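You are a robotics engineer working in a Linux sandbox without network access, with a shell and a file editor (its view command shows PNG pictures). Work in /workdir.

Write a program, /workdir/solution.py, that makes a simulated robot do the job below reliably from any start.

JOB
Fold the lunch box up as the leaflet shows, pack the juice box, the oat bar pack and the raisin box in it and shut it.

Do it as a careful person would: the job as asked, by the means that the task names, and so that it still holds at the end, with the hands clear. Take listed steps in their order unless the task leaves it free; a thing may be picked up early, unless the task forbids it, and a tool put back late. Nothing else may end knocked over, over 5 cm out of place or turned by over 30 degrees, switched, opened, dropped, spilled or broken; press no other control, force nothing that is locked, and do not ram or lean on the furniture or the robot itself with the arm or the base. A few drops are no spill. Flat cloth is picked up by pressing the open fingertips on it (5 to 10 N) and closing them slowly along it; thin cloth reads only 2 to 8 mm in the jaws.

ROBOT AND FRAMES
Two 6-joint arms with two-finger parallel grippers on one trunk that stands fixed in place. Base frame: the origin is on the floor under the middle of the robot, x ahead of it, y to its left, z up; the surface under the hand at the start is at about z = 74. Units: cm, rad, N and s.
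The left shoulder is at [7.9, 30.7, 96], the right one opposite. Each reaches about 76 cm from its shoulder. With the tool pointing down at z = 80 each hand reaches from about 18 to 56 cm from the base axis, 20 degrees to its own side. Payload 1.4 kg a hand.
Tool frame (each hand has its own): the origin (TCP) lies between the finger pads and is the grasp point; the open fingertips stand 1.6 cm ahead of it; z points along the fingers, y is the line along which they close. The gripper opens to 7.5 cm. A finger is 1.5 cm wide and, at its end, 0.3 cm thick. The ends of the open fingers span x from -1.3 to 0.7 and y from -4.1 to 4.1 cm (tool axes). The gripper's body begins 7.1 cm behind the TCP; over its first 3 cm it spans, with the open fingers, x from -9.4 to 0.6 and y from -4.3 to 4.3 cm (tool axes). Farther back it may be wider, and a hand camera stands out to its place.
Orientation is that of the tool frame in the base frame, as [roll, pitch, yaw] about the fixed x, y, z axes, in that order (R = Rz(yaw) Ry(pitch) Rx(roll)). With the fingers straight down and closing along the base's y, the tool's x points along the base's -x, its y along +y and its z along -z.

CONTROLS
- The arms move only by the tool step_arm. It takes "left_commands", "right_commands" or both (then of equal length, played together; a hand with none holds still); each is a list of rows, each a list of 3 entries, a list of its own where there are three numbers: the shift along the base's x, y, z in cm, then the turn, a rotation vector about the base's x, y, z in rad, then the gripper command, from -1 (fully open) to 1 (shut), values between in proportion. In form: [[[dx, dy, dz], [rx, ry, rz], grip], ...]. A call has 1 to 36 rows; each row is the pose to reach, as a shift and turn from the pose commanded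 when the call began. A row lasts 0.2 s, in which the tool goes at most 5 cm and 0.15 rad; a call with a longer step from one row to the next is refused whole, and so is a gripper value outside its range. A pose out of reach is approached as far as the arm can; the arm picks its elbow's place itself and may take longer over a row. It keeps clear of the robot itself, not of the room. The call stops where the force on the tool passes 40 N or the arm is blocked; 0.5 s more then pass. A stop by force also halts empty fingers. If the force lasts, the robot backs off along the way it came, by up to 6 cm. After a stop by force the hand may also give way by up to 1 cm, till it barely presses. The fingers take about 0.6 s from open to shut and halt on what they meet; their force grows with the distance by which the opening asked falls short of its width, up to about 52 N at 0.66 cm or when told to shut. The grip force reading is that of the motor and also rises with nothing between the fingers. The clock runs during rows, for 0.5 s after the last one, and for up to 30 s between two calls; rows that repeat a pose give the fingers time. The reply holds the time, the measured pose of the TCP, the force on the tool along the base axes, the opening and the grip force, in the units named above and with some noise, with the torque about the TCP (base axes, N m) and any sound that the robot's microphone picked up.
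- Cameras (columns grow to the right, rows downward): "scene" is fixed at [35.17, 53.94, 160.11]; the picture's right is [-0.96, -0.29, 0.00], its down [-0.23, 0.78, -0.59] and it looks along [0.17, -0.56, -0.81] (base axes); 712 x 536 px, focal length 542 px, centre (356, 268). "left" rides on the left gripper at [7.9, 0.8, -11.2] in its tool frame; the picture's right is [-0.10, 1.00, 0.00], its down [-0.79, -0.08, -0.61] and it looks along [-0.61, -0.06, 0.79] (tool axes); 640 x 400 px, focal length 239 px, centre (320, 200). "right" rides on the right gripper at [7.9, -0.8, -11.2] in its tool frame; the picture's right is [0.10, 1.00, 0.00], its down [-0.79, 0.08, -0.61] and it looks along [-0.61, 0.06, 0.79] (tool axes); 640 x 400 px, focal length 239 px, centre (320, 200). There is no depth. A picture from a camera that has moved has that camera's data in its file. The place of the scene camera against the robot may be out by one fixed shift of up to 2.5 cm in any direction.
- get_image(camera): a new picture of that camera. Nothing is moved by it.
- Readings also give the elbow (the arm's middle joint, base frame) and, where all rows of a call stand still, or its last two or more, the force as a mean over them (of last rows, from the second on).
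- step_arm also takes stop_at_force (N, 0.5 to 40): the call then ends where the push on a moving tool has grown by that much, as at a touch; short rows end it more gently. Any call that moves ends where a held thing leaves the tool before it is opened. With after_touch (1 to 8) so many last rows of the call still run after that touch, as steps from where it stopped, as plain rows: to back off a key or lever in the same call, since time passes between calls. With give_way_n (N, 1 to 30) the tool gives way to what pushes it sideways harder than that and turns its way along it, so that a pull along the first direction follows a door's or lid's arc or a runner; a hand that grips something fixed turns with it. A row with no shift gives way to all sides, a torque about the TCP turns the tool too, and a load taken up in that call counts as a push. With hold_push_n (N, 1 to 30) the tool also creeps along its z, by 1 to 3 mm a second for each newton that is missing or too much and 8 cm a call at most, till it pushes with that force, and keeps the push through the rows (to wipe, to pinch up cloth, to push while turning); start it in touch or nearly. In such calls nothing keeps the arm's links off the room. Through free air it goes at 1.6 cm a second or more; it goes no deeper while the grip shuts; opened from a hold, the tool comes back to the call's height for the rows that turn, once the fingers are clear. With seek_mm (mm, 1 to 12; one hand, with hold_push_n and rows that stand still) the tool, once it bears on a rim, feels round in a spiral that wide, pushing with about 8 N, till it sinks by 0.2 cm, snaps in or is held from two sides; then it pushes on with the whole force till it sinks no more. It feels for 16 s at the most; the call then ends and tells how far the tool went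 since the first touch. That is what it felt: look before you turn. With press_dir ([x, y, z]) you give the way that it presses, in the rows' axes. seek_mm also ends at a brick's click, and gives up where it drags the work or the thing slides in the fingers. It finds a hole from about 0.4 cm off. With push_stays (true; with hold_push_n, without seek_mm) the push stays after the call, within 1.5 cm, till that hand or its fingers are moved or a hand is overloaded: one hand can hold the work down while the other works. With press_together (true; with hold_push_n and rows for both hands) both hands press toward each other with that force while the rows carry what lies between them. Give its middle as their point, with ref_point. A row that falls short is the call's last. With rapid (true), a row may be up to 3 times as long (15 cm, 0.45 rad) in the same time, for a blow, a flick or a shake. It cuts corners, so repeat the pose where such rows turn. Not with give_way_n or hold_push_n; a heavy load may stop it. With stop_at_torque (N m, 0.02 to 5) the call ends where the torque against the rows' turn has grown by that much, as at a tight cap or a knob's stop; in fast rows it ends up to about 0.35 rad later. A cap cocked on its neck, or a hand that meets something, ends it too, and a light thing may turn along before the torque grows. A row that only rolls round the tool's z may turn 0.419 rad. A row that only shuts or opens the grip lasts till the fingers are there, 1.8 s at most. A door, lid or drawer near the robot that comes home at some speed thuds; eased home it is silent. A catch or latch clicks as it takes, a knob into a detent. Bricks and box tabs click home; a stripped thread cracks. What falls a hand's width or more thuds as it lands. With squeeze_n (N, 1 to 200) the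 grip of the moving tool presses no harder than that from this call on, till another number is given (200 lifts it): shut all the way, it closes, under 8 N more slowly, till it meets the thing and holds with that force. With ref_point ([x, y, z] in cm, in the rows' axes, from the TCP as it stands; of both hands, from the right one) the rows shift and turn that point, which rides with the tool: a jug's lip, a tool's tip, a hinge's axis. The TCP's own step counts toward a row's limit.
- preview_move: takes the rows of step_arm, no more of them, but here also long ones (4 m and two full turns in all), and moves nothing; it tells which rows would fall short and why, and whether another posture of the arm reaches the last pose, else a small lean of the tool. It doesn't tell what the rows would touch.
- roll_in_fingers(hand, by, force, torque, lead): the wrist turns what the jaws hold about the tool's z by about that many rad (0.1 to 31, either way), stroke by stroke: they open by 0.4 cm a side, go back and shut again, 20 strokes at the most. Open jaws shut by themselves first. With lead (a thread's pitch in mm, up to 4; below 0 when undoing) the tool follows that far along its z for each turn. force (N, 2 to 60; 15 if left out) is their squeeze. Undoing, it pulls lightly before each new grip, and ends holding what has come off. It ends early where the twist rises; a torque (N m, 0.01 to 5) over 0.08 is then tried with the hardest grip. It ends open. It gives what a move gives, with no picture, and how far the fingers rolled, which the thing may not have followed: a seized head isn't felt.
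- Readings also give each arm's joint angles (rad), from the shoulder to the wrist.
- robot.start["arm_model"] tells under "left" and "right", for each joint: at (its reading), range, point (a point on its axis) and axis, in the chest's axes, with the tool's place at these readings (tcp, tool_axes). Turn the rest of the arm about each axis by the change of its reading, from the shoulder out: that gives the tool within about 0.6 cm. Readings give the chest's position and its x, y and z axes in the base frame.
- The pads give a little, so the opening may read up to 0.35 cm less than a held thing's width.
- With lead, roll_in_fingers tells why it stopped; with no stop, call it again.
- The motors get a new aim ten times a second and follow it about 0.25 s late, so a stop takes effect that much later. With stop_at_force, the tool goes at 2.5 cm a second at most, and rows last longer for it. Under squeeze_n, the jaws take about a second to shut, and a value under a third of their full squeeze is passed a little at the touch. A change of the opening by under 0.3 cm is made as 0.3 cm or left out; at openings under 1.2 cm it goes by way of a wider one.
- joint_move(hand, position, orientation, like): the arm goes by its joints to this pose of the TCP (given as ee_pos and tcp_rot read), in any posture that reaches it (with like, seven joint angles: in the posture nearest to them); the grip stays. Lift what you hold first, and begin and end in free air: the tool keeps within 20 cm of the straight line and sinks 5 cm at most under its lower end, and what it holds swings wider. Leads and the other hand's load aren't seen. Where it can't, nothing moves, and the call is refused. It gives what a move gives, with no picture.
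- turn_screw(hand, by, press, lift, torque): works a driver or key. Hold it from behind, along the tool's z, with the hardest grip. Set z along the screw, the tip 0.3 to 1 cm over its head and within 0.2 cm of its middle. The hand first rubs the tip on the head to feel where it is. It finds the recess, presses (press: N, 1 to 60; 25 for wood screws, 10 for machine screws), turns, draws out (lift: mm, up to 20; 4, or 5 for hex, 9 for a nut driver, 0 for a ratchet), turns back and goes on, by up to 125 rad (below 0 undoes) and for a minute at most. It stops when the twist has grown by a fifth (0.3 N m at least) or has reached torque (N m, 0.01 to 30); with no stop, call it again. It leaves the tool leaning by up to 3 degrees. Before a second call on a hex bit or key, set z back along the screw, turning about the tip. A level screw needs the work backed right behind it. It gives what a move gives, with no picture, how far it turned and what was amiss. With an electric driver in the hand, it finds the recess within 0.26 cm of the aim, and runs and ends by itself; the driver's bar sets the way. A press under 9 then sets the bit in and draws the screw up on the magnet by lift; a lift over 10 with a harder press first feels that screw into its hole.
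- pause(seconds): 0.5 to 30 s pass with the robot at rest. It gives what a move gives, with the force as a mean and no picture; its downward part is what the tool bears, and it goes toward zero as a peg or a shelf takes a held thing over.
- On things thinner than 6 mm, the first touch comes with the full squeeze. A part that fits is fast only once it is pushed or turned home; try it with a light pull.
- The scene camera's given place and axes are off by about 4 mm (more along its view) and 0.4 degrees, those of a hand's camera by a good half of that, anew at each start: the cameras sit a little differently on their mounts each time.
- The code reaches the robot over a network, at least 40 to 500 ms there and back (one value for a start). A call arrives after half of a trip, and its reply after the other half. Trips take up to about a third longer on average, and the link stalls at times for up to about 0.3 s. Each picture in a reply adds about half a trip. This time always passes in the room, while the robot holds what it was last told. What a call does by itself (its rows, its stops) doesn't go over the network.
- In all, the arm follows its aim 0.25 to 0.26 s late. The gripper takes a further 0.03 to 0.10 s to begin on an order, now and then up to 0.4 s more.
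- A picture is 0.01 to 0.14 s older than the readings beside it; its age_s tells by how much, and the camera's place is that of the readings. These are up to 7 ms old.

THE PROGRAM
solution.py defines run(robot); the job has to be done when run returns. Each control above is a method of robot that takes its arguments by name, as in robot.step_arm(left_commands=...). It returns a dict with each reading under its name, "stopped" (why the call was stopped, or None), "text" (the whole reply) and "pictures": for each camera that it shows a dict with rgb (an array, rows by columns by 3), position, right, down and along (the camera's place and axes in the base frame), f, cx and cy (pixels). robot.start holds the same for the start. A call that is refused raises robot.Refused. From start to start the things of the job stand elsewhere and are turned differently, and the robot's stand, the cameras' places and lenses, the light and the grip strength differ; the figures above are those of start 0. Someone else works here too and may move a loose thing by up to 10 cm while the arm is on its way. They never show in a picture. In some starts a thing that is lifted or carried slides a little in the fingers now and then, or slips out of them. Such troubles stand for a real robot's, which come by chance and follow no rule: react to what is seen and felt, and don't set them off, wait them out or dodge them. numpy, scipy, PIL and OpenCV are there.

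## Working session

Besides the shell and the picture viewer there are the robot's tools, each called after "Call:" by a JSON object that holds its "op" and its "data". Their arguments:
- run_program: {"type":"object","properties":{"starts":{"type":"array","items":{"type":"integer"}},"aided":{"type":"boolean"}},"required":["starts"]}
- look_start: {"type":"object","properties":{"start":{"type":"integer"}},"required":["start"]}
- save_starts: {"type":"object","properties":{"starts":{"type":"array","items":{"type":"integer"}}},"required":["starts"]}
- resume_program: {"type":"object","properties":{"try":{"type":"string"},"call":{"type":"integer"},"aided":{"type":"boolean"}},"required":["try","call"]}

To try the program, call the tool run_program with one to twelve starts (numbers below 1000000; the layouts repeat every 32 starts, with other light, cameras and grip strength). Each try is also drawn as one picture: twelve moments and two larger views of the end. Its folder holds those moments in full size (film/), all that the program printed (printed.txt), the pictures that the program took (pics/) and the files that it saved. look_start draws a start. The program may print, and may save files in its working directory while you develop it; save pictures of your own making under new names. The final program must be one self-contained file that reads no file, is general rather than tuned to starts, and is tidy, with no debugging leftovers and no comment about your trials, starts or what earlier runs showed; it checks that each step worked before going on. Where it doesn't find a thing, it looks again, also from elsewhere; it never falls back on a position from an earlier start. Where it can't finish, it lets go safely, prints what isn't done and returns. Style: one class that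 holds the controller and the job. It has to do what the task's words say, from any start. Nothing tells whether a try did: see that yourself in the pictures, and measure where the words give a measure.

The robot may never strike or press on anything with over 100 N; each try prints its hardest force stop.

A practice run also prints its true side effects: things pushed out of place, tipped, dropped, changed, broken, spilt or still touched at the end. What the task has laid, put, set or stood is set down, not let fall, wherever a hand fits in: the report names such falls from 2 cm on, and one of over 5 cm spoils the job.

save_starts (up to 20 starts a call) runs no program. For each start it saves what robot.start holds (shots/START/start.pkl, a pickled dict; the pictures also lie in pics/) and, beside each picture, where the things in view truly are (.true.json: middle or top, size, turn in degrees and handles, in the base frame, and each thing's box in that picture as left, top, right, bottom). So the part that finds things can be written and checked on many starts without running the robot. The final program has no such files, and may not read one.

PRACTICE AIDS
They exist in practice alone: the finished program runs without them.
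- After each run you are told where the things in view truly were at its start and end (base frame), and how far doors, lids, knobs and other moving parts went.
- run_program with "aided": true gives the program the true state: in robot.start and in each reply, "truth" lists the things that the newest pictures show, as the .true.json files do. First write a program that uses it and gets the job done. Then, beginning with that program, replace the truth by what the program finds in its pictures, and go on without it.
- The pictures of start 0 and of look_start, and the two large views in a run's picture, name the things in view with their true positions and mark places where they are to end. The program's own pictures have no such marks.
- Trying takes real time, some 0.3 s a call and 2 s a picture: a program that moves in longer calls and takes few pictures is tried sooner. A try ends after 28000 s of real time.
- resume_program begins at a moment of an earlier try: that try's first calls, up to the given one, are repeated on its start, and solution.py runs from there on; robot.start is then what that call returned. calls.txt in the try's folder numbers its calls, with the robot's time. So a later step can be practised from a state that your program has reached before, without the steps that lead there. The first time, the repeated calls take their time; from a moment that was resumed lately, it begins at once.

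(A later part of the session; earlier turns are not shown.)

```bash
cd /workdir && ls && wc -l src/*.py && cat src/b_vis.py
```

```text
__pycache__
dev
mk
mont
pics
runs
shots
solution.py
src
src_bak_088
src_bak_090
src_bak_093
src_bak_096
src_bak_101
start0
   346 src/a_geom.py
   193 src/b_vis.py
   374 src/c_core.py
    95 src/d_job.py
   543 src/e_fold.py
   179 src/f_pack.py
    70 src/g_steps.py
     4 src/y_run.py
   112 src/z_dev.py
  1916 total
# ---------------------------------------------------------------- pictures

# A picture with its camera's place, axes (right, down, along), focal length and centre.
View = namedtuple("View", "rgb eye axes focal centre")
TABLE_WARMTH, TABLE_GREENNESS = -0.2, 0.05


def project(view, points):
    local = (points - view.eye) @ view.axes
    return local[..., :2] / np.maximum(local[..., 2:], 1.0) * view.focal + view.centre


def read_at(image, pixels):
    pixels = pixels.astype(np.float32)
    return cv2.remap(image, pixels[..., 0], pixels[..., 1], cv2.INTER_LINEAR)


def blur(image, sigma):
    return cv2.GaussianBlur(image.astype(np.float32), (0, 0), sigma)


def grow(mask, size):
    return cv2.dilate(mask.astype(np.uint8), np.ones((size, size))) > 0


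def tints(rgb, sigma):
    """Warmth (red against blue), greenness and lightness, all as logarithms."""
    red, green, blue = np.log(blur(rgb, sigma) + 10).transpose(2, 0, 1)
    return red - blue, green - (red + blue) / 2, (red + green + blue) / 3


def white_balance(rgb):
    """The gains that give the table, the bluest large thing in a picture, a standard colour."""
    warmth, greenness, light = tints(rgb, 3)
    lit = light > np.log(60)
    table = lit & (warmth < np.percentile(warmth[lit], 3) + 0.08)
    warm, green = TABLE_WARMTH - np.median(warmth[table]), TABLE_GREENNESS - np.median(greenness[table])
    return np.exp([warm / 2, green, -warm / 2]).astype(np.float32)


def search_box(view, angles, xs, ys, yaws):
    """The pose, out of a grid, at which the most free edges have card inside and table outside."""
    warmth = tints(view.rgb, 1.5)[0]
    card = np.clip((warmth - 0.25) / 0.15, 0, 1) - np.clip((0.02 - warmth) / 0.1, 0, 1)
    free = np.flatnonzero(SAMPLES[:, 1] == 0)[::3]
    points, inward = folded_samples(angles)[0][free], (panel_frames(angles)[0][SAMPLE_PANEL[free]][:, :, :2] @ SAMPLES[free, 6:8, None])[..., 0]
    places = np.array([(x, y, TABLE) for x in xs for y in ys])
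    scores = []
    for yaw in yaws:
        inside, outside = (read_at(card, project(view, places[:, None] + (points + d * inward) @ turn(2, np.radians(yaw)).T)) for d in (1.5, -1.5))
        scores.append((inside - outside + np.minimum(inside, 0)).mean(1) / 2)
    k, i = np.unravel_index(np.argmax(scores), np.shape(scores))
    return np.append(places[i, :2], yaws[k])


def edge_maps(rgb):
    """Edge direction (as a doubled angle), edge strength, how far to trust it, and where the grippers are not."""
    warmth, _, light = tints(rgb, 0.7)
    tensor = 0
    for channel in (light, 0.6 * warmth):
        gx, gy = cv2.Scharr(channel, -1, 1, 0) / 32, cv2.Scharr(channel, -1, 0, 1) / 32
        tensor = tensor + np.dstack([gx * gx - gy * gy, 2 * gx * gy])
    tensor = blur(tensor, 1.0)
    energy = np.linalg.norm(tensor, axis=2) + 1e-12
    gripper = (light < np.log(85)) & (np.abs(blur(warmth, 1.5) - 0.05) < 0.16)
    clear = ~grow(~grow(~gripper, 5), 9)
    trust = energy / (energy + 0.025**2) * clear * grow(blur(warmth, 1.0) > 0.27, 7)
    return tensor / energy[..., None], np.sqrt(energy), trust.astype(np.float32), clear.astype(np.float32)


# The fitted unknowns with their information matrix, the share of the edge points that
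# were found in the picture, and by how many those found on free edges outnumber the missing.
Fit = namedtuple("Fit", "change information match support")
NO_FIT = Fit(None, None, 0.0, -np.inf)


def fit_box(view, angles, cov, hands):
    """Fit the folded outline to a picture taken from `view` (box frame); the spheres `hands` hide parts of it.

    The unknowns, with the prior `cov`, are the camera's turn and shift and the change of each crease.
    """
    direction, strength, trust, clear = edge_maps(view.rgb)
    rng, prior = np.random.default_rng(0), np.linalg.inv(cov)

    def edges(x):
        moved = view._replace(eye=view.eye + x[3:6], axes=matrix_of(x[:3]) @ view.axes)
        points, along = folded_samples(angles + x[6:])
        pixels = project(moved, points)
        return pixels, project(moved, points + 0.3 * along) - pixels, points

    def linearise(x):
        pixels, along, points = edges(x)
        length = np.linalg.norm(along, axis=1)
        keep = in_sight(angles + x[6:], points, view.eye + x[3:6]) & ~behind(hands, points, view.eye) & (length > 0.25)
        keep &= ((pixels > 2) & (pixels < np.array(trust.shape[::-1]) - 3)).all(1)
        normal = (along[keep] / length[keep, None])[:, ::-1] * [1, -1]
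        slope = jacobian(lambda y: (edges(y)[0][keep] * normal).sum(1), x, 1e-3)
        doubled = np.c_[normal[:, 0] ** 2 - normal[:, 1] ** 2, 2 * normal[:, 0] * normal[:, 1]]
        return pixels[keep], normal, doubled[:, None], slope, keep

    x, spread = np.zeros(len(cov)), cov
    for sigma in (7, 5, 4, 3, 2):  # coarse: sample the unknowns on ever sharper edge maps
        pixels, normal, doubled, slope, keep = linearise(x)
        if len(pixels) < 20:
            return NO_FIT
        across = pixels[:, None] + np.arange(-60, 61)[:, None] * normal[:, None]
        profile = (read_at(blur(direction * trust[..., None], sigma) * sigma / 2, across) * doubled).sum(2)
        mean = np.zeros(len(x))
        for _ in range(3):
            tries = mean + rng.standard_normal((1500, len(x))) @ np.linalg.cholesky(spread).T
            score = profile[np.arange(len(pixels)), np.clip(np.rint(tries @ slope.T).astype(int) + 60, 0, 120)].sum(1)
            best = tries[np.argsort(((x + tries) @ prior * (x + tries)).sum(1) - score)[:100]]
            mean, spread = best[:30].mean(0), 0.8 * np.cov(best.T) + 0.25 * spread
        x = x + mean
    offsets = np.arange(-8, 8.1, 0.5)
    for reach in (5, 4, 3, 2.5, 2, 2):  # fine: robust least squares on the nearest edges
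        pixels, normal, doubled, slope, keep = linearise(x)
        if len(pixels) < 20:
            return NO_FIT
        across = pixels[:, None] + offsets[:, None] * normal[:, None]
        edge, aligned = read_at(strength, across), np.clip((read_at(direction, across) * doubled).sum(2), 0, 1)
        peak = (edge >= np.roll(edge, 1, 1)) & (edge > np.roll(edge, -1, 1)) & (np.abs(offsets) < 8)
        score = read_at(trust, across) * aligned**3 * peak * np.exp(-0.5 * (offsets / reach) ** 2)
        rows, k = np.arange(len(pixels)), score.argmax(1)
        before, at, after = edge[rows, k - 1], edge[rows, k], edge[rows, k + 1]
        miss = offsets[k] + 0.25 * np.clip((before - after) / np.minimum(before - 2 * at + after, -1e-9), -1, 1)
        step = np.zeros(len(x))
        for _ in range(4):
            weight = score[rows, k] / (1 + (2.5 * (miss - slope @ step) / reach) ** 2) / 2.5**2
            information = slope.T @ (slope * weight[:, None])
            step = np.linalg.solve(information + prior, slope.T @ (weight * miss) - prior @ x)
        x = x + step
    matched = (score[rows, k] > 0.3) & (np.abs(miss - slope @ step) < 1.6)
    free = SAMPLES[keep, 1] == 0
    missing = ~matched & free & (read_at(clear, pixels[None])[0] > 0.5)
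    fit_box.debug = (edges(x)[0][keep], matched, matched | missing)
    if x @ prior @ x > 45:
        return NO_FIT
    return Fit(x, information, matched.sum() / max((matched | missing).sum(), 50), (matched & free).sum() - missing.sum())


def on_plane(view, pixels, height):
    """Where the rays through `pixels` meet a level plane; far off for those that don't."""
    rays = np.c_[(pixels - view.centre) / view.focal, np.ones(len(pixels))] @ view.axes.T
    return view.eye + rays * (height - view.eye[2]) / np.minimum(rays[:, 2:], -0.05)


# A pack's place (x, y, the bearing along which to grip it and the height of its middle),
# and by how many cm its outline misses that of its colour in the picture.
Sighting = namedtuple("Sighting", "place miss")
CLEAR_VIEW = 0.6
TILTS = ((0, 88), (40, 0), (-40, 0), (0, 40), (0, -40), (80, 0), (-80, 0))


def fit_pack(view, pack, tilts=()):
    """The sighting of a pack that lies flat, or else near one of `tilts` (pitch, roll); None if it doesn't show."""
    pixels = np.argwhere(grow(~grow(~pack.coloured(*tints(view.rgb, 0.9)), 2), 2))[:, ::-1]
    points = on_plane(view, pixels, TABLE + pack.size[2] / 2)
    near = (np.abs(points[:, :2] - (50, -5)) < (36, 52)).all(1)
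    pixels, points = pixels[near], points[near]
    if len(pixels) < 25:
        return None
    some = points[:: 1 + len(points) // 300]
    middle = some[(cdist(some, some) < pack.size[0] / 2).sum(1).argmax()]
    mine = np.linalg.norm(points - middle, axis=1) < pack.size[0] / 2 + 5
    middle = points[mine].mean(0)
    directions = np.array([heading(angle)[:2] for angle in range(0, 360, 10)]).T
    reach, scale = (pixels[mine] @ directions).max(0) + 0.5, (middle - view.eye) @ view.axes[:, 2] / view.focal

    def miss(x):
        return scale * ((project(view, block(pack, x[:3], tilt=x[3:])) @ directions).max(0) - reach)

    def sighting(yaw, tilt):
        fit = least_squares(miss, [*middle[:2], yaw, *tilt], x_scale=[1, 1] + [15] * (1 + len(tilt)), ftol=1e-4, max_nfev=30)
        across = min(pack_axes(*fit.x[2:]).T[1:], key=lambda axis: abs(axis[2]))
        height = block(pack, fit.x[:3], tilt=fit.x[3:])[:, 2].mean() - TABLE
        return Sighting(np.array([*fit.x[:2], wrap(bearing(across) - 90), height]), np.sqrt(np.mean(fit.fun**2)) + 0.15 * len(tilt))

    whole = (pixels[mine] > 1).all() and (pixels[mine] < np.array(view.rgb.shape[1::-1]) - 2).all()
    return min((sighting(yaw, tilt) for yaw in (1, 46, 91, 136) for tilt in ((), *tilts * bool(whole))), key=lambda seen: seen.miss)


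MAP_X, MAP_Y = np.arange(5.0, 90), np.arange(-60.0, 70)
MAP = np.dstack([*np.meshgrid(MAP_X, MAP_Y, indexing="ij"), np.full((len(MAP_X), len(MAP_Y)), TABLE)])


def bare_table(view):
    """Which cells of the map show the table's colour in a picture."""
    warmth, greenness, _ = tints(view.rgb, 1.5)
    blue = (warmth < TABLE_WARMTH + 0.09) & (np.abs(greenness - TABLE_GREENNESS) < 0.08)
    return (read_at(np.float32(~grow(~blue, 3)), project(view, MAP)) > 0.5) & ((MAP - view.eye) @ view.axes[:, 2] > 5)
```

```bash
cd /workdir && cat src/f_pack.py
```

```text
    # ------------------------------------------------------------ the packs

    def in_tray(self, place):
        return self.latched and (np.abs(self.in_box_frame(np.append(place[:2], TABLE))[:2]) < (8.6, 6.4)).all()

    def sight(self, pack, with_box=False):
        """Look for a pack with the right hand's camera; a clear view of it is kept as its place. After a mishap it may be tilted."""
        view = self.picture("right")
        if with_box:
            self.measure("right", view)
        sighting = fit_pack(self.corrected("right", view, self.state), pack, TILTS if self.retries else ())
        if sighting and sighting.miss < CLEAR_VIEW:
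            self.packs[pack] = sighting
        return sighting

    def sight_at(self, pack, spot):
        """Look for a pack round `spot`; into the tray from above, so that its walls hide nothing."""
        inside = self.in_tray(spot)
        self.travel("right", self.pose("right", (0, -1, 13), 0, 0, -5, OPEN) if inside else self.lookout("right", spot), 14, rest=3)
        return self.sight(pack, inside)

    def locate(self, pack):
        """Get a close, clear view of a pack: where it was last seen, or else from one lookout after another."""
        spots = [self.packs[pack].place] if pack in self.packs else []
        spots += [(44, -22), self.at(0, 0), (28, -20), (60, -8), (40, 2), (42, -42), (64, -28), (42, 20)]
        for _ in range(12):
            spot = spots.pop(0)
            sighting = self.sight_at(pack, spot)
            if sighting:
                away, within = np.linalg.norm(sighting.place[:2] - spot[:2]), (self.in_tray(spot), self.in_tray(sighting.place))
                if sighting.miss < CLEAR_VIEW and (all(within) or (away < 8 and not any(within))):
                    return sighting.place
                if (away > 3 or any(within)) and not all(within):
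                    spots.insert(0, sighting.place)
            if not spots:
                break
        raise Failed(f"the {pack.name} was not found")

    def pack_aim(self, place, lean, opening=0.0, height=0.0):
        """An aim with the fingers either side of a pack and leaning along it; in the tray the hand also leans away from the side walls."""
        tip = np.append(place[:2], TABLE + 0.68 * place[3] + height)
        roll = 1.8 * self.in_box_frame(tip)[0] * self.in_tray(place)
        return Aim(tip + 0.035 * abs(roll) * UP, leaning(self.state[BOX[2]], roll) @ tool_axes(place[2], place[2], lean), opening)

    def plan_grip(self, pack, place, leans):
        """The pack's place, turned the way that the hand faces, the lean and the opening; None if it can't be gripped like that."""
        outward = bearing(np.append(place[:2], 0) - shoulder("right"))
        ways = sorted((place[2], place[2] + 180), key=lambda way: abs(wrap(way - outward - 20)))
        opening, gap = (pack.size[1] + 1.5, -0.2) if self.in_tray(place) else (OPEN, 0.2)
        for lean, way in product(leans, ways):
            turned = np.array([*place[:2], way, place[3]])
            aims = [self.pack_aim(turned, lean, opening, height) for height in (0, 3, 8)]
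            if all(self.can_reach("right", aim) and gap_to_card(self.balls("right", aim), self.angles) > gap for aim in aims):
                return turned, lean, opening
        return None

    def pick(self, pack, leans):
        """Grip a pack; if it lies out on the table, look at it again from just above."""
        for _ in range(4):
            plan = self.plan_grip(pack, self.packs[pack].place, leans)
            if not plan:
                raise Failed(f"the {pack.name} can't be gripped where it lies")
            place, lean, opening = plan
            self.travel("right", self.pack_aim(place, lean, opening, 7), 8 + 1.3 * place[3], rest=3)
            if self.in_tray(place) or not lies(pack, place):
                break
            sighting = self.sight(pack)
            if not sighting or sighting.miss > CLEAR_VIEW:
                raise Failed(f"the {pack.name} is not where it was")
            moved = sighting.place - place
            moved[2] = wrap(moved[2], 180)
            place = place + moved
            if np.linalg.norm(moved / (1, 1, 5, 1)) < 2.5:
                break
        aim = partial(self.pack_aim, place, lean)
        self.move({"right": [aim(opening, 4), aim(opening)]}, speed=1.5, rest=1)
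        self.move({"right": [aim(0)]}, rest=5, squeeze_n=PACK_SQUEEZE)
        self.check_held(pack)
        self.carrying = pack, lean, place[3]

    def check_held(self, pack):
        if not pack.size[2] - 0.6 < self.reading["right_gripper_width"] < pack.size[1] + 0.5:
            raise Failed(f"the {pack.name} is not in the jaws")

    def leave_pack(self, pack, gap):
        """Open the jaws by `gap` and draw the hand up."""
        self.check_held(pack)
        self.packs[pack] = Sighting(np.array([*self.aim["right"].tip[:2], 90, self.carrying[2]]), CLEAR_VIEW)
        self.carrying = None
        aim = self.aim["right"]._replace(opening=min(OPEN, self.reading["right_gripper_width"] + gap))
        self.move({"right": [aim]}, rest=3, squeeze_n=200)
        self.move({"right": [raised(aim, 9), raised(aim, 10)._replace(opening=OPEN)]}, speed=1.5, rest=2)

    def draw_pack(self, pack, place):
        """With the fingertips on top of a pack that can't be gripped, slide it away from the box or into reach."""
        top = np.append(place[:2], TABLE + 2 * place[3])
        outward, distance = bearing(top - shoulder("right")), np.linalg.norm((top - shoulder("right"))[:2])
        way = -heading(min(outward, 40) + 10) * np.clip(distance - 46, 6, 16) if top[0] > 29 else 7 * heading(0)
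        if self.latched and np.linalg.norm(top - self.at(0, 0)) < 16:
            way = self.at(0, -8) - self.at(0, 0)
        postures = [tool_axes(outward + facing, outward, 15) for facing in (90, 0, -45, -90)]
        gaps = [min(0.5, gap_to_card(self.balls("right", Aim(top, axes)), self.angles)) for axes in postures]
        if self.in_tray(place) or max(gaps) < 0:
            raise Failed(f"the {pack.name} can't be got at where it lies")
        axes, start = postures[np.argmax(gaps)], top - 0.4 * way / np.linalg.norm(way)
        path = [raised(self.within_reach("right", Aim(start + part * way + 4 * UP, axes)), -4) for part in np.linspace(0, 1, 7)]
        self.travel("right", raised(path[0], 6), 10)
        self.press({"right": path[0]}, -SLIDE_PRESS * UP)
        self.drag({"right": path})
        self.let_go(["right"], 10)
        self.packs[pack] = Sighting(place + (*way, 0), CLEAR_VIEW)

    def free_spot(self, pack, lean, middle):
        """A place for a pack on the table's right, clear of the other things and of the folding."""
        others = [block(other, place, 8) for other, (place, _) in self.packs.items() if other != pack]
        others = np.vstack(others + [self.outline()])[:, :2]
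        for y, x in product(np.arange(PACKS_ROW, self.right_end + 6, -3), np.arange(max(self.edge + 5, 30), 58)):
            place = np.array([x, y, 90, middle])
            reachable = all(self.can_reach("right", self.pack_aim(place, tilt, 0, height)) for tilt, height in ((lean, 0), (lean, 5), (20, 0), (20, 8)))
            if reachable and cdist(block(pack, place, 8)[:, :2], others).min() > 3.5:
                return place
        raise Failed(f"there is no room to put the {pack.name} aside")

    def put_aside(self, pack):
        """Bring a pack to lie where it is out of the way of the folding and easy to grip."""
        for _ in range(6):
            place = self.locate(pack)
            aside = block(pack, place)[:, 1].max() < PACKS_ROW + 8
            if aside and lies(pack, place) and self.plan_grip(pack, place, PACKING_LEANS):
                return
            if (aside and not lies(pack, place)) or not self.plan_grip(pack, place, ANY_LEAN):
                self.draw_pack(pack, place)
            else:
                self.pick(pack, ANY_LEAN)
                self.set_down()
        raise Failed(f"the {pack.name} could not be put aside")

    def set_down(self):
        """Carry the pack in the jaws to a free spot and leave it there."""
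        pack, lean, middle = self.carrying
        aim = partial(self.pack_aim, self.free_spot(*self.carrying), lean, 0.0)
        self.move({"right": self.route("right", aim(4.2), middle + 8 if self.latched else 5)}, speed=2.5)
        self.check_held(pack)
        self.move({"right": [aim(0.05)]}, speed=1, rest=2)
        self.leave_pack(pack, 2)

    def clear_table(self):
        """Put all packs aside, beginning with those that lie farthest to the right."""
        self.park("left")
        for pack in sorted(PACKS, key=lambda pack: self.packs[pack].place[1] if pack in self.packs else 0):
            self.attempt(f"putting the {pack.name} aside", partial(self.put_aside, pack))

    def lay_in(self):
        """Lower the pack in the jaws into the tray, slide it to its place there and leave it."""
        pack, lean, middle = self.carrying

        def aim(spot, height):
            return self.pack_aim((*self.at(*spot)[:2], self.state[BOX[2]] + 90, middle), lean, 0, height)

        self.move({"right": [raised(self.aim["right"], 8), aim(pack.lowered, 8)]}, speed=2.5, rest=3)
        self.look("right")
        self.check_held(pack)
        self.move({"right": [aim(pack.lowered, 7.5), aim(pack.lowered, 1.3), aim(pack.left, 1.1), aim(pack.left, 0.3)]}, speed=1, rest=2)
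        self.leave_pack(pack, 0.8)
        self.laid_in.add(pack)

    def stow(self, pack):
        """Lay a pack in the box and see that it is there. One that has fallen in is taken up again, if that can be done."""
        if pack not in self.laid_in and self.retries < TRIES - 1:
            place = self.locate(pack)
            if not lies(pack, place) or not self.plan_grip(pack, place, PACKING_LEANS):
                self.put_aside(pack)
            self.pick(pack, PACKING_LEANS)
            self.lay_in()
        sighting = self.sight_at(pack, self.at(0, 0))
        if not sighting or sighting.miss > 1.5 or not self.in_tray(sighting.place):
            self.laid_in.discard(pack)
            raise Failed(f"the {pack.name} is not in the box")
```

```bash
cd /workdir && cat src/a_geom.py
```

```text
"""Fold the lunch box, pack the three snacks in it and shut it.

Lengths are in cm. The box frame has its origin in the middle of the box's floor,
u across the blank, v towards the lid and w up. The hands' readings are off by
several degrees, so one Kalman filter estimates the arms' errors, the box's place
and its crease angles from pictures, and all moves are given in true coordinates.
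"""
import re
from collections import namedtuple
from contextlib import suppress
from functools import partial
from itertools import product

import cv2
import numpy as np
from scipy.ndimage import median_filter
from scipy.optimize import least_squares
from scipy.spatial.distance import cdist
from scipy.spatial.transform import Rotation

TABLE = 74.0
UP = np.array([0.0, 0.0, 1.0])
HANDS = ("left", "right")

# ---------------------------------------------------------------- arms

SIGN = {"left": 1, "right": -1}
OTHER = {"left": "right", "right": "left"}
JOINT_LOW = np.array([-2.583, -1.536, 0.035, -1.536, 0.035, -2.059])
JOINT_HIGH = np.array([3.019, 2.059, 3.054, 1.536, 3.107, 2.059])
STIFFNESS = np.array([8000, 8000, 8000, 1000, 1000, 1000])  # N cm / rad
FRICTION_LAG = np.radians([0.2, 0.3, 0.2, 0.18, 0.2, 0.2])
UPPER_ARM, FOREARM, FOREARM_BEND = 26.4, np.hypot(24.5, 6.0), np.arctan2(6.0, 24.5)
FLANGE = np.array([[0.0, 0, 1], [0, 1, 0], [-1, 0, 0]])
TIP = np.array([-0.1, 0.0, 1.6])  # the end of the fingers in the tool frame
OPEN = 7.5
MOST_GIVE = 11.0  # an arm that trails its command by much more counts as blocked
LANDING_STEP = 0.3  # in longer rows the fingers would knock on the table
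SLIDE_PRESS = 5.0
EDGE_PRESS = 3.0  # keeps a fingertip down on the table while it meets an edge
UNDERCUT = 6.0
HOLDING_REACH = 56.1  # farther from its shoulder, a hand that holds the card down leans so much that its body meets the table

NO_PUSH = np.zeros(3)

# Where the tip is to be, the tool's axes, the opening asked for and the force that the tip exerts.
# The tip is the point of the hand that lies at `offset` (tool frame) from the middle of the fingers' ends.
Aim = namedtuple("Aim", "tip axes opening push offset", defaults=(0.0, NO_PUSH, np.zeros(3)))
ACROSS = np.array([0.0, 1.0, 0.0])  # the line along which the fingers close


def raised(aim, height):
    return aim._replace(tip=aim.tip + height * UP)


def turn(axis, angle):
    c, s = np.cos(angle), np.sin(angle)
    i, j = (axis + 1) % 3, (axis + 2) % 3
    matrix = np.eye(3)
    matrix[i, i], matrix[i, j], matrix[j, i], matrix[j, j] = c, -s, s, c
    return matrix


def matrix_of(rotvec):
    return Rotation.from_rotvec(rotvec).as_matrix()


def rotvec_of(matrix):
    return Rotation.from_matrix(matrix).as_rotvec()


def heading(degrees):
    return np.array([np.cos(np.radians(degrees)), np.sin(np.radians(degrees)), 0.0])


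def bearing(vector):
    return np.degrees(np.arctan2(vector[1], vector[0]))


def wrap(degrees, period=360):
    return (degrees + period / 2) % period - period / 2


def shoulder(hand):
    return np.array([6.0, 30.0 * SIGN[hand], 96.0])


def leaning(towards, lean):
    return matrix_of(np.cross(heading(towards), UP) * np.radians(lean))


def tool_axes(facing, towards=0.0, lean=0.0):
    """The hand's camera looks along the bearing `facing`; the fingers point down, leaning `towards`."""
    return leaning(towards, lean) @ turn(2, np.radians(facing)) @ np.diag([-1.0, 1, -1])


def chain(hand, q):
    """The places of the shoulder, the elbow, the two wrist joints and the TCP, and the tool's axes."""
    s = SIGN[hand]
    axes = turn(2, -s * q[0])
    places = [shoulder(hand) + 2 * axes[:, 0]]
    for angle, link in ((q[1], (0, 0, UPPER_ARM)), (q[2] - np.pi / 2, (24.5, 0, 6)), (q[3], (7.4, 0, 0))):
        axes = axes @ turn(1, angle)
        places.append(places[-1] + axes @ link)
    axes = axes @ turn(2, s * (q[4] - np.pi / 2)) @ turn(0, -s * q[5])
    return places + [places[-1] + axes @ (16.63, 0, -4.4)], axes @ FLANGE


def forward(hand, q):
    places, axes = chain(hand, q)
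    return places[-1], axes


def fingertip(place, axes, offset=0.0):
    return place + axes @ (TIP + offset)


def tcp_of(aim):
    return aim.tip - fingertip(0, aim.axes, aim.offset)


def inverse(hand, place, axes):
    """The joint angles for a pose of the TCP, and how many cm of reach are to spare."""
    s = SIGN[hand]
    wrist = place - axes @ (4.4, 0, 16.63) - shoulder(hand)
    swing = np.arctan2(wrist[1], wrist[0])
    local = turn(2, -swing) @ axes @ FLANGE.T
    pitch, yaw = np.arctan2(-local[2, 0], local[0, 0]), np.arcsin(np.clip(local[1, 0], -1, 1))
    rest = (turn(1, pitch) @ turn(2, yaw)).T @ local
    out, up = np.hypot(*wrist[:2]) - 2 - 7.4 * np.cos(pitch), wrist[2] + 7.4 * np.sin(pitch)
    spare = UPPER_ARM + FOREARM - np.hypot(out, up)
    span = UPPER_ARM + FOREARM - max(spare, 0.05)
    lift = np.arccos(np.clip((UPPER_ARM**2 + span**2 - FOREARM**2) / (2 * UPPER_ARM * span), -1, 1))
    elbow = np.arccos(np.clip((UPPER_ARM**2 + FOREARM**2 - span**2) / (2 * UPPER_ARM * FOREARM), -1, 1))
    q1, q2 = np.pi / 2 - np.arctan2(up, out) - lift, np.pi - elbow + FOREARM_BEND
    roll = np.arctan2(rest[2, 1], rest[1, 1])
    return np.array([-s * swing, q1, q2, pitch - q1 - q2 + np.pi / 2, np.pi / 2 + s * yaw, -s * roll]), spare


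def trunk_room(hand, place, axes):
    """By how much the hand and its camera keep off the shoulder and the plate that it stands on."""
    points = place + np.array([(-4.4, 0, -16.6), (8.2, 0, -12), (-4.4, 0, -8), (-9, 4, -8.6), (-9, -4, -8.6), (0, 0, 0)]) @ axes.T
    from_plate = np.linalg.norm(np.maximum(0, np.abs(points[1:] - (0, 0, 82.1)) - (17, 42.6, 4.6)), axis=1)
    wrist, camera = points[:2] - shoulder(hand)
    return (np.r_[from_plate, np.linalg.norm(camera), np.hypot(*wrist[:2])] - (2.4, 7.7, 3.8, 3.8, 2.4, 10.2, 14.8)).min()


# The gripper as spheres (x, y, z, radius in the tool frame); a finger's y counts from its pad.
FINGER = np.array([(x, 0.6 * r, 1.6 - h, r) for h, flare, r in ((0.4, -0.6, 0.4), (2, -2.3, 0.5), (4, -4.2, 0.8), (6, -8.4, 1.2)) for x in np.linspace(0, flare, 1 + int(h))])
PALM = np.array(
    [(x, y, -8, 1.6) for x in (-8, -4.4, -1) for y in (-3, 0, 3)] + [(-4.4, 0, z, 3.3) for z in (-11.5, -14.5)] + [(x, 0, -12, 1.6) for x in (1, 3.5, 6)] + [(8.2, 0, -12, 2.2)]
)


def spheres(hand, aim):
    """The hand and the forearm as spheres; those of the arm include the margin that the robot keeps."""
    gripper = np.vstack([PALM] + [(FINGER + (0, aim.opening / 2, 0, 0)) * (1, s, 1, 1) for s in (-1, 1)])
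    gripper[:, :3] = gripper[:, :3] @ aim.axes.T + tcp_of(aim)
    _, elbow, bend, wrist, _ = chain(hand, inverse(hand, tcp_of(aim), aim.axes)[0])[0]
    across = np.cross(wrist - bend, np.cross(UP, wrist - shoulder(hand)))
    motor = wrist + np.outer((-3, 0, 3.6), across / np.linalg.norm(across))
    return np.vstack([gripper, np.c_[np.vstack([motor, np.linspace(elbow, bend, 7)]), np.full(10, 5.5)]])


def gap_between(a, b):
    return (cdist(a[:, :3], b[:, :3]) - a[:, 3:] - b[:, 3]).min()


def behind(balls, points, eye):
    """Which points are hidden from `eye` by one of the spheres."""
    balls = balls[np.linalg.norm(balls[:, :3] - eye, axis=1) > balls[:, 3] + 4]
    rays, centres = points - eye, balls[:, :3] - eye
    part = np.clip(rays @ centres.T / (rays**2).sum(1)[:, None], 0, 1)
    return (np.linalg.norm(part[..., None] * rays[:, None] - centres, axis=2) < balls[:, 3] + 0.2).any(1)


def jacobian(function, x, step=1e-4):
    at = function(x)
    return np.array([(function(x + d) - at) / step for d in np.eye(len(x)) * step]).T


def give(hand, joints, aim):
    """How far the soft joints yield under the aim's push."""
    if not aim.push.any():
        return np.zeros(6)
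    slope = jacobian(lambda q: fingertip(*forward(hand, q), aim.offset), joints)
    yielded = aim.push @ slope / STIFFNESS
    return yielded * min(1, MOST_GIVE / np.linalg.norm(slope @ yielded))


# ---------------------------------------------------------------- the blank

Panel = namedtuple("Panel", "parent hinge outward outline")
PANELS = []


def add_panel(parent, hinge, outward, outline, su=1, sv=1):
    flip = np.array([su, sv], float)
    PANELS.append(Panel(parent, hinge * flip, outward * flip, outline * flip))
    return len(PANELS) - 1


def symmetric(*half):
    return list(half) + [(-u, v) for u, v in half[::-1]]


FLOOR = add_panel(None, (0, 0), (0, 1), symmetric((8.6, -6.7), (8.6, 6.7)))
SIDE = {s: add_panel(FLOOR, (8.6, 0), (1, 0), [(8.6, -6.47), (14.8, -6.47), (14.8, 6.47), (8.6, 6.47)], s) for s in (-1, 1)}
EAR = {
    (s, t): add_panel(SIDE[s], (0, 6.47), (0, 1), [(8.8, 6.47), (14.68, 6.47), (14.68, 10.45), (13.7, 12.4), (8.8, 12.4)], s, t)
    for s in (-1, 1)
    for t in (-1, 1)
}
FRONT = add_panel(FLOOR, (0, -6.7), (0, -1), symmetric((8.6, -12.92), (8.6, -6.7)))
RIM = add_panel(FRONT, (0, -12.92), (0, -1), symmetric((8.4, -13.39), (8.4, -12.92)))
INNER = add_panel(RIM, (0, -13.39), (0, -1), symmetric((8.14, -19.52), (8.38, -13.39)))
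BACK = add_panel(FLOOR, (0, 6.7), (0, 1), symmetric((8.6, 6.7), (8.6, 12.91)))
LID = add_panel(BACK, (0, 12.91), (0, 1), symmetric((8.25, 12.91), (8.25, 25.61)))
WING_OUTLINE = [(8.25, 13.3), (9.4, 13.6), (11.01, 15), (12.48, 17), (13.77, 19.7), (13.77, 23.2), (8.25, 25.3)]
WING = {s: add_panel(LID, (8.25, 0), (1, 0), WING_OUTLINE, s) for s in (-1, 1)}
FLAP = add_panel(LID, (0, 25.61), (0, 1), symmetric((7.88, 25.61), (6.65, 31.2)))
LATCHED = [FRONT, RIM, INNER, EAR[-1, -1], EAR[1, -1], *SIDE.values()]  # the panels that the tabs hold square

# Angles near which a panel's creases may be found after work on it, well done or not.
STANCES = {
    FLOOR: ([FLOOR], [0]),
    **{panel: ([panel], [0, 28, 52, 72, 92]) for panel in (*SIDE.values(), *WING.values(), FLAP)},
    **{ear: ([ear], [-10, 20, 48, 70, 92]) for ear in EAR.values()},
    FRONT: ([FRONT, RIM, INNER], [(0, 0, 0), (0, 1, 21), (5, 10, 48), (25, 10, 50), (45, 15, 60), (50, 22, 85), (70, 25, 100), (90, 90, 90)]),
    BACK: ([BACK, LID], [(0, 0), (16, -2), (22, -33), (42, 5), (50, 30), (70, 45), (85, 65), (90, 90)]),
}

MIDDLE = 5.5  # v of the middle of the flat blank

# Where the box is laid for each part of the work, so that both hands have room: x, y, the turn and the least distance from the table's edge.
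FOR_SIDES, FOR_FRONT, FOR_LID, FOR_WINGS = (38, 16, -15, 8), (38.5, 5, 0, 9), (38.5, 0, 0, 9), (36.5, 0, -9, 7)
NEAREST_BRINK = 25.0  # beside a table's edge with a smaller x, the hand has no room between card and trunk

# How the left hand raises a panel: its length, where along the hinge it is caught and carried, the hand's facing and
# lean, the spots for the other hand, how far, hard and long it is bent, the least angle at rest, and the box's place.
Fold = namedtuple("Fold", "panel length catch_at carry_at posture holds farthest force wait least place")
FAR_SIDE = Fold(SIDE[1], 6.2, 0, -1.5, (90, -90, 15), list(product((0, -2, -4), (0, -1))), 152, 5, 15, 79, FOR_SIDES)
NEAR_SIDE = FAR_SIDE._replace(panel=SIDE[-1], holds=list(product((0, 2, 4), (0, -1))))
FAR_WING = Fold(WING[1], 5.52, 21.4, 21.4, (-90, -90, 20), list(product((-4, -2, 0), (17, 20))), 157, 2.2, 1, 83, FOR_WINGS)
NEAR_WING = FAR_WING._replace(panel=WING[-1], carry_at=22, posture=(90, -90, 15), holds=list(product((4, 2, 0), (17, 20))))
LID_FLAP = Fold(FLAP, 5.59, -2, -2, (0, -80, 22), list(product((-3, 0, 3), (14, 16))), 120, 2.2, 1, 55, FOR_WINGS)

# Rolling the inner wall over: the front wall's angle, the roll, the outer finger's place (v, w) and the push.
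ROLL = [(78, 70, (-9.3, 4), 1), (82, 85, (-8.7, 3.5), 2), (85, 100, (-8.2, 3.3), 2), (87, 115, (-8, 3.2), 2), (88, 130, (-7.6, 2.8), 2), (89, 145, (-7.3, 2.5), 2), (90, 160, (-7, 2.2), 1)]


def panel_frames(angles):
    """For each panel the turn and shift that carry it from the flat blank to its folded place."""
    turns, shifts = np.tile(np.eye(3), (len(PANELS), 1, 1)), np.tile([0, 0, 0.08], (len(PANELS), 1))
    for i, (parent, hinge, (a, b), _) in enumerate(PANELS[1:], 1):
        cross, angle, hinge = np.array([[0, 0, -a], [0, 0, -b], [a, b, 0]]), np.radians(angles[i]), np.append(hinge, 0)
        fold = np.eye(3) + np.sin(angle) * cross + (1 - np.cos(angle)) * cross @ cross
        turns[i], shifts[i] = turns[parent] @ fold, shifts[parent] + turns[parent] @ (hinge - fold @ hinge)
    return turns, shifts


def sample_outlines(spacing=0.6):
    """Points on the panels' edges (panel, is a crease, u, v, along, inward), and each panel's bounding lines."""
    samples, bounds = [], []
    for i, panel in enumerate(PANELS):
        lines = []
        for a, b in zip(panel.outline, np.roll(panel.outline, -1, 0)):
            length = np.linalg.norm(b - a)
            along = (b - a) / length
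            inward = np.array([-along[1], along[0]])
            inward *= np.sign(inward @ (panel.outline.mean(0) - a))
            lines.append([*inward, -inward @ a])
            creases = [k for k, p in enumerate(PANELS) if k and i in (k, p.parent) and np.abs((np.array([a, b]) - p.hinge) @ p.outward).max() < 0.01]
            count = max(1, int(length / spacing))
            if creases in ([], [i]):
                samples += [[i, len(creases), *(a + (b - a) * (k + 0.5) / count), *along, *inward] for k in range(count)]
        bounds.append(np.array(lines))
    samples += [[FLOOR, 0, s * u, -6.25, 1, 0, 0, 0] for s in (-1, 1) for u in np.arange(3.2, 6.4, 0.4)]  # the tabs' slots
    return np.array(samples), bounds


SAMPLES, PANEL_BOUNDS = sample_outlines()
SAMPLE_PANEL = SAMPLES[:, 0].astype(int)


def folded_samples(angles):
    turns, shifts = panel_frames(angles)
    plane = turns[SAMPLE_PANEL][:, :, :2]
    return np.einsum("nij,nj->ni", plane, SAMPLES[:, 2:4]) + shifts[SAMPLE_PANEL], np.einsum("nij,nj->ni", plane, SAMPLES[:, 4:6])


def in_sight(angles, points, eye):
    """Which samples show as an edge from `eye`: not on a flat crease and not behind another panel."""
    shown = (SAMPLES[:, 1] == 0) | (np.abs(angles[SAMPLE_PANEL]) > 30)
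    distance = np.linalg.norm(points - eye, axis=1)
    for i, (axes, shift, bounds) in enumerate(zip(*panel_frames(angles), PANEL_BOUNDS)):
        e, p = (eye - shift) @ axes, (points - shift) @ axes
        part = e[2] / (e[2] - p[:, 2] + 1e-9)
        hit = e[:2] + part[:, None] * (p[:, :2] - e[:2])
        inside = (hit @ bounds[:, :2].T + bounds[:, 2]).min(1) > -0.03
        shown &= ~(inside & (part > 0) & ((1 - part) * distance > 0.35) & (SAMPLE_PANEL != i))
    return shown


def gap_to_card(balls, angles):
    """The least distance from spheres (box frame) to the panels that stand off the table."""
    gaps = [np.inf]
    for axes, shift, bounds, panel in zip(*panel_frames(angles), PANEL_BOUNDS, PANELS):
        if (panel.outline @ axes[2, :2] + shift[2]).max() > 1:
            p = (balls[:, :3] - shift) @ axes
            beyond = np.maximum(0, -(p[:, :2] @ bounds[:, :2].T + bounds[:, 2]).min(1))
            gaps.append((np.hypot(beyond, p[:, 2]) - balls[:, 3]).min())
    return min(gaps)


# ---------------------------------------------------------------- the snacks

# A pack's length, width and height, a test for its colour, and where in the box it is lowered and then left (u, v).
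Pack = namedtuple("Pack", "name size coloured lowered left")
PACKS = (
    Pack("juice box", (8.5, 4.2, 3.0), lambda warm, green, _: (green > 0.3) & (warm > -0.3) & (warm < 0.55), (4.2, -0.4), (4.9, -0.4)),
    Pack("oat bar pack", (10.5, 3.2, 1.8), lambda warm, green, light: (warm > 0.74) & (green > warm / 4) & (light > 3.8), (-1, 0.7), (0, 0.3)),
    Pack("raisin box", (6.0, 4.0, 2.0), lambda warm, green, _: (green < -0.13) & (np.abs(warm) < 0.5), (-5.1, -0.8), (-5.1, -0.8)),
)
PACKS_ROW = -30.0  # the y at which packs wait during the folding
PACK_SQUEEZE = 14.0
PACKING_LEANS = (20, 15, 25, 10, 30)
ANY_LEAN = PACKING_LEANS + (0, 35, 40, -10, -20)


def pack_axes(yaw, pitch=0.0, roll=0.0):
    return turn(2, np.radians(yaw)) @ turn(1, np.radians(pitch)) @ turn(0, np.radians(roll))


def block(pack, place, steps=2, tilt=()):
    """A grid of points that fills a pack resting on the table at `place` (x, y, turn in degrees)."""
    grid = np.array(list(product(np.linspace(-0.5, 0.5, steps), (-0.5, 0.5), (-0.5, 0.5))))
    points = grid * pack.size @ pack_axes(place[2], *tilt).T
    return points + (*place[:2], TABLE - points[:, 2].min())


def lies(pack, place):
    """Whether a pack lies on one of its long faces, judged by the height of its middle."""
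    return place[3] < pack.size[1] / 2 + 0.3
```

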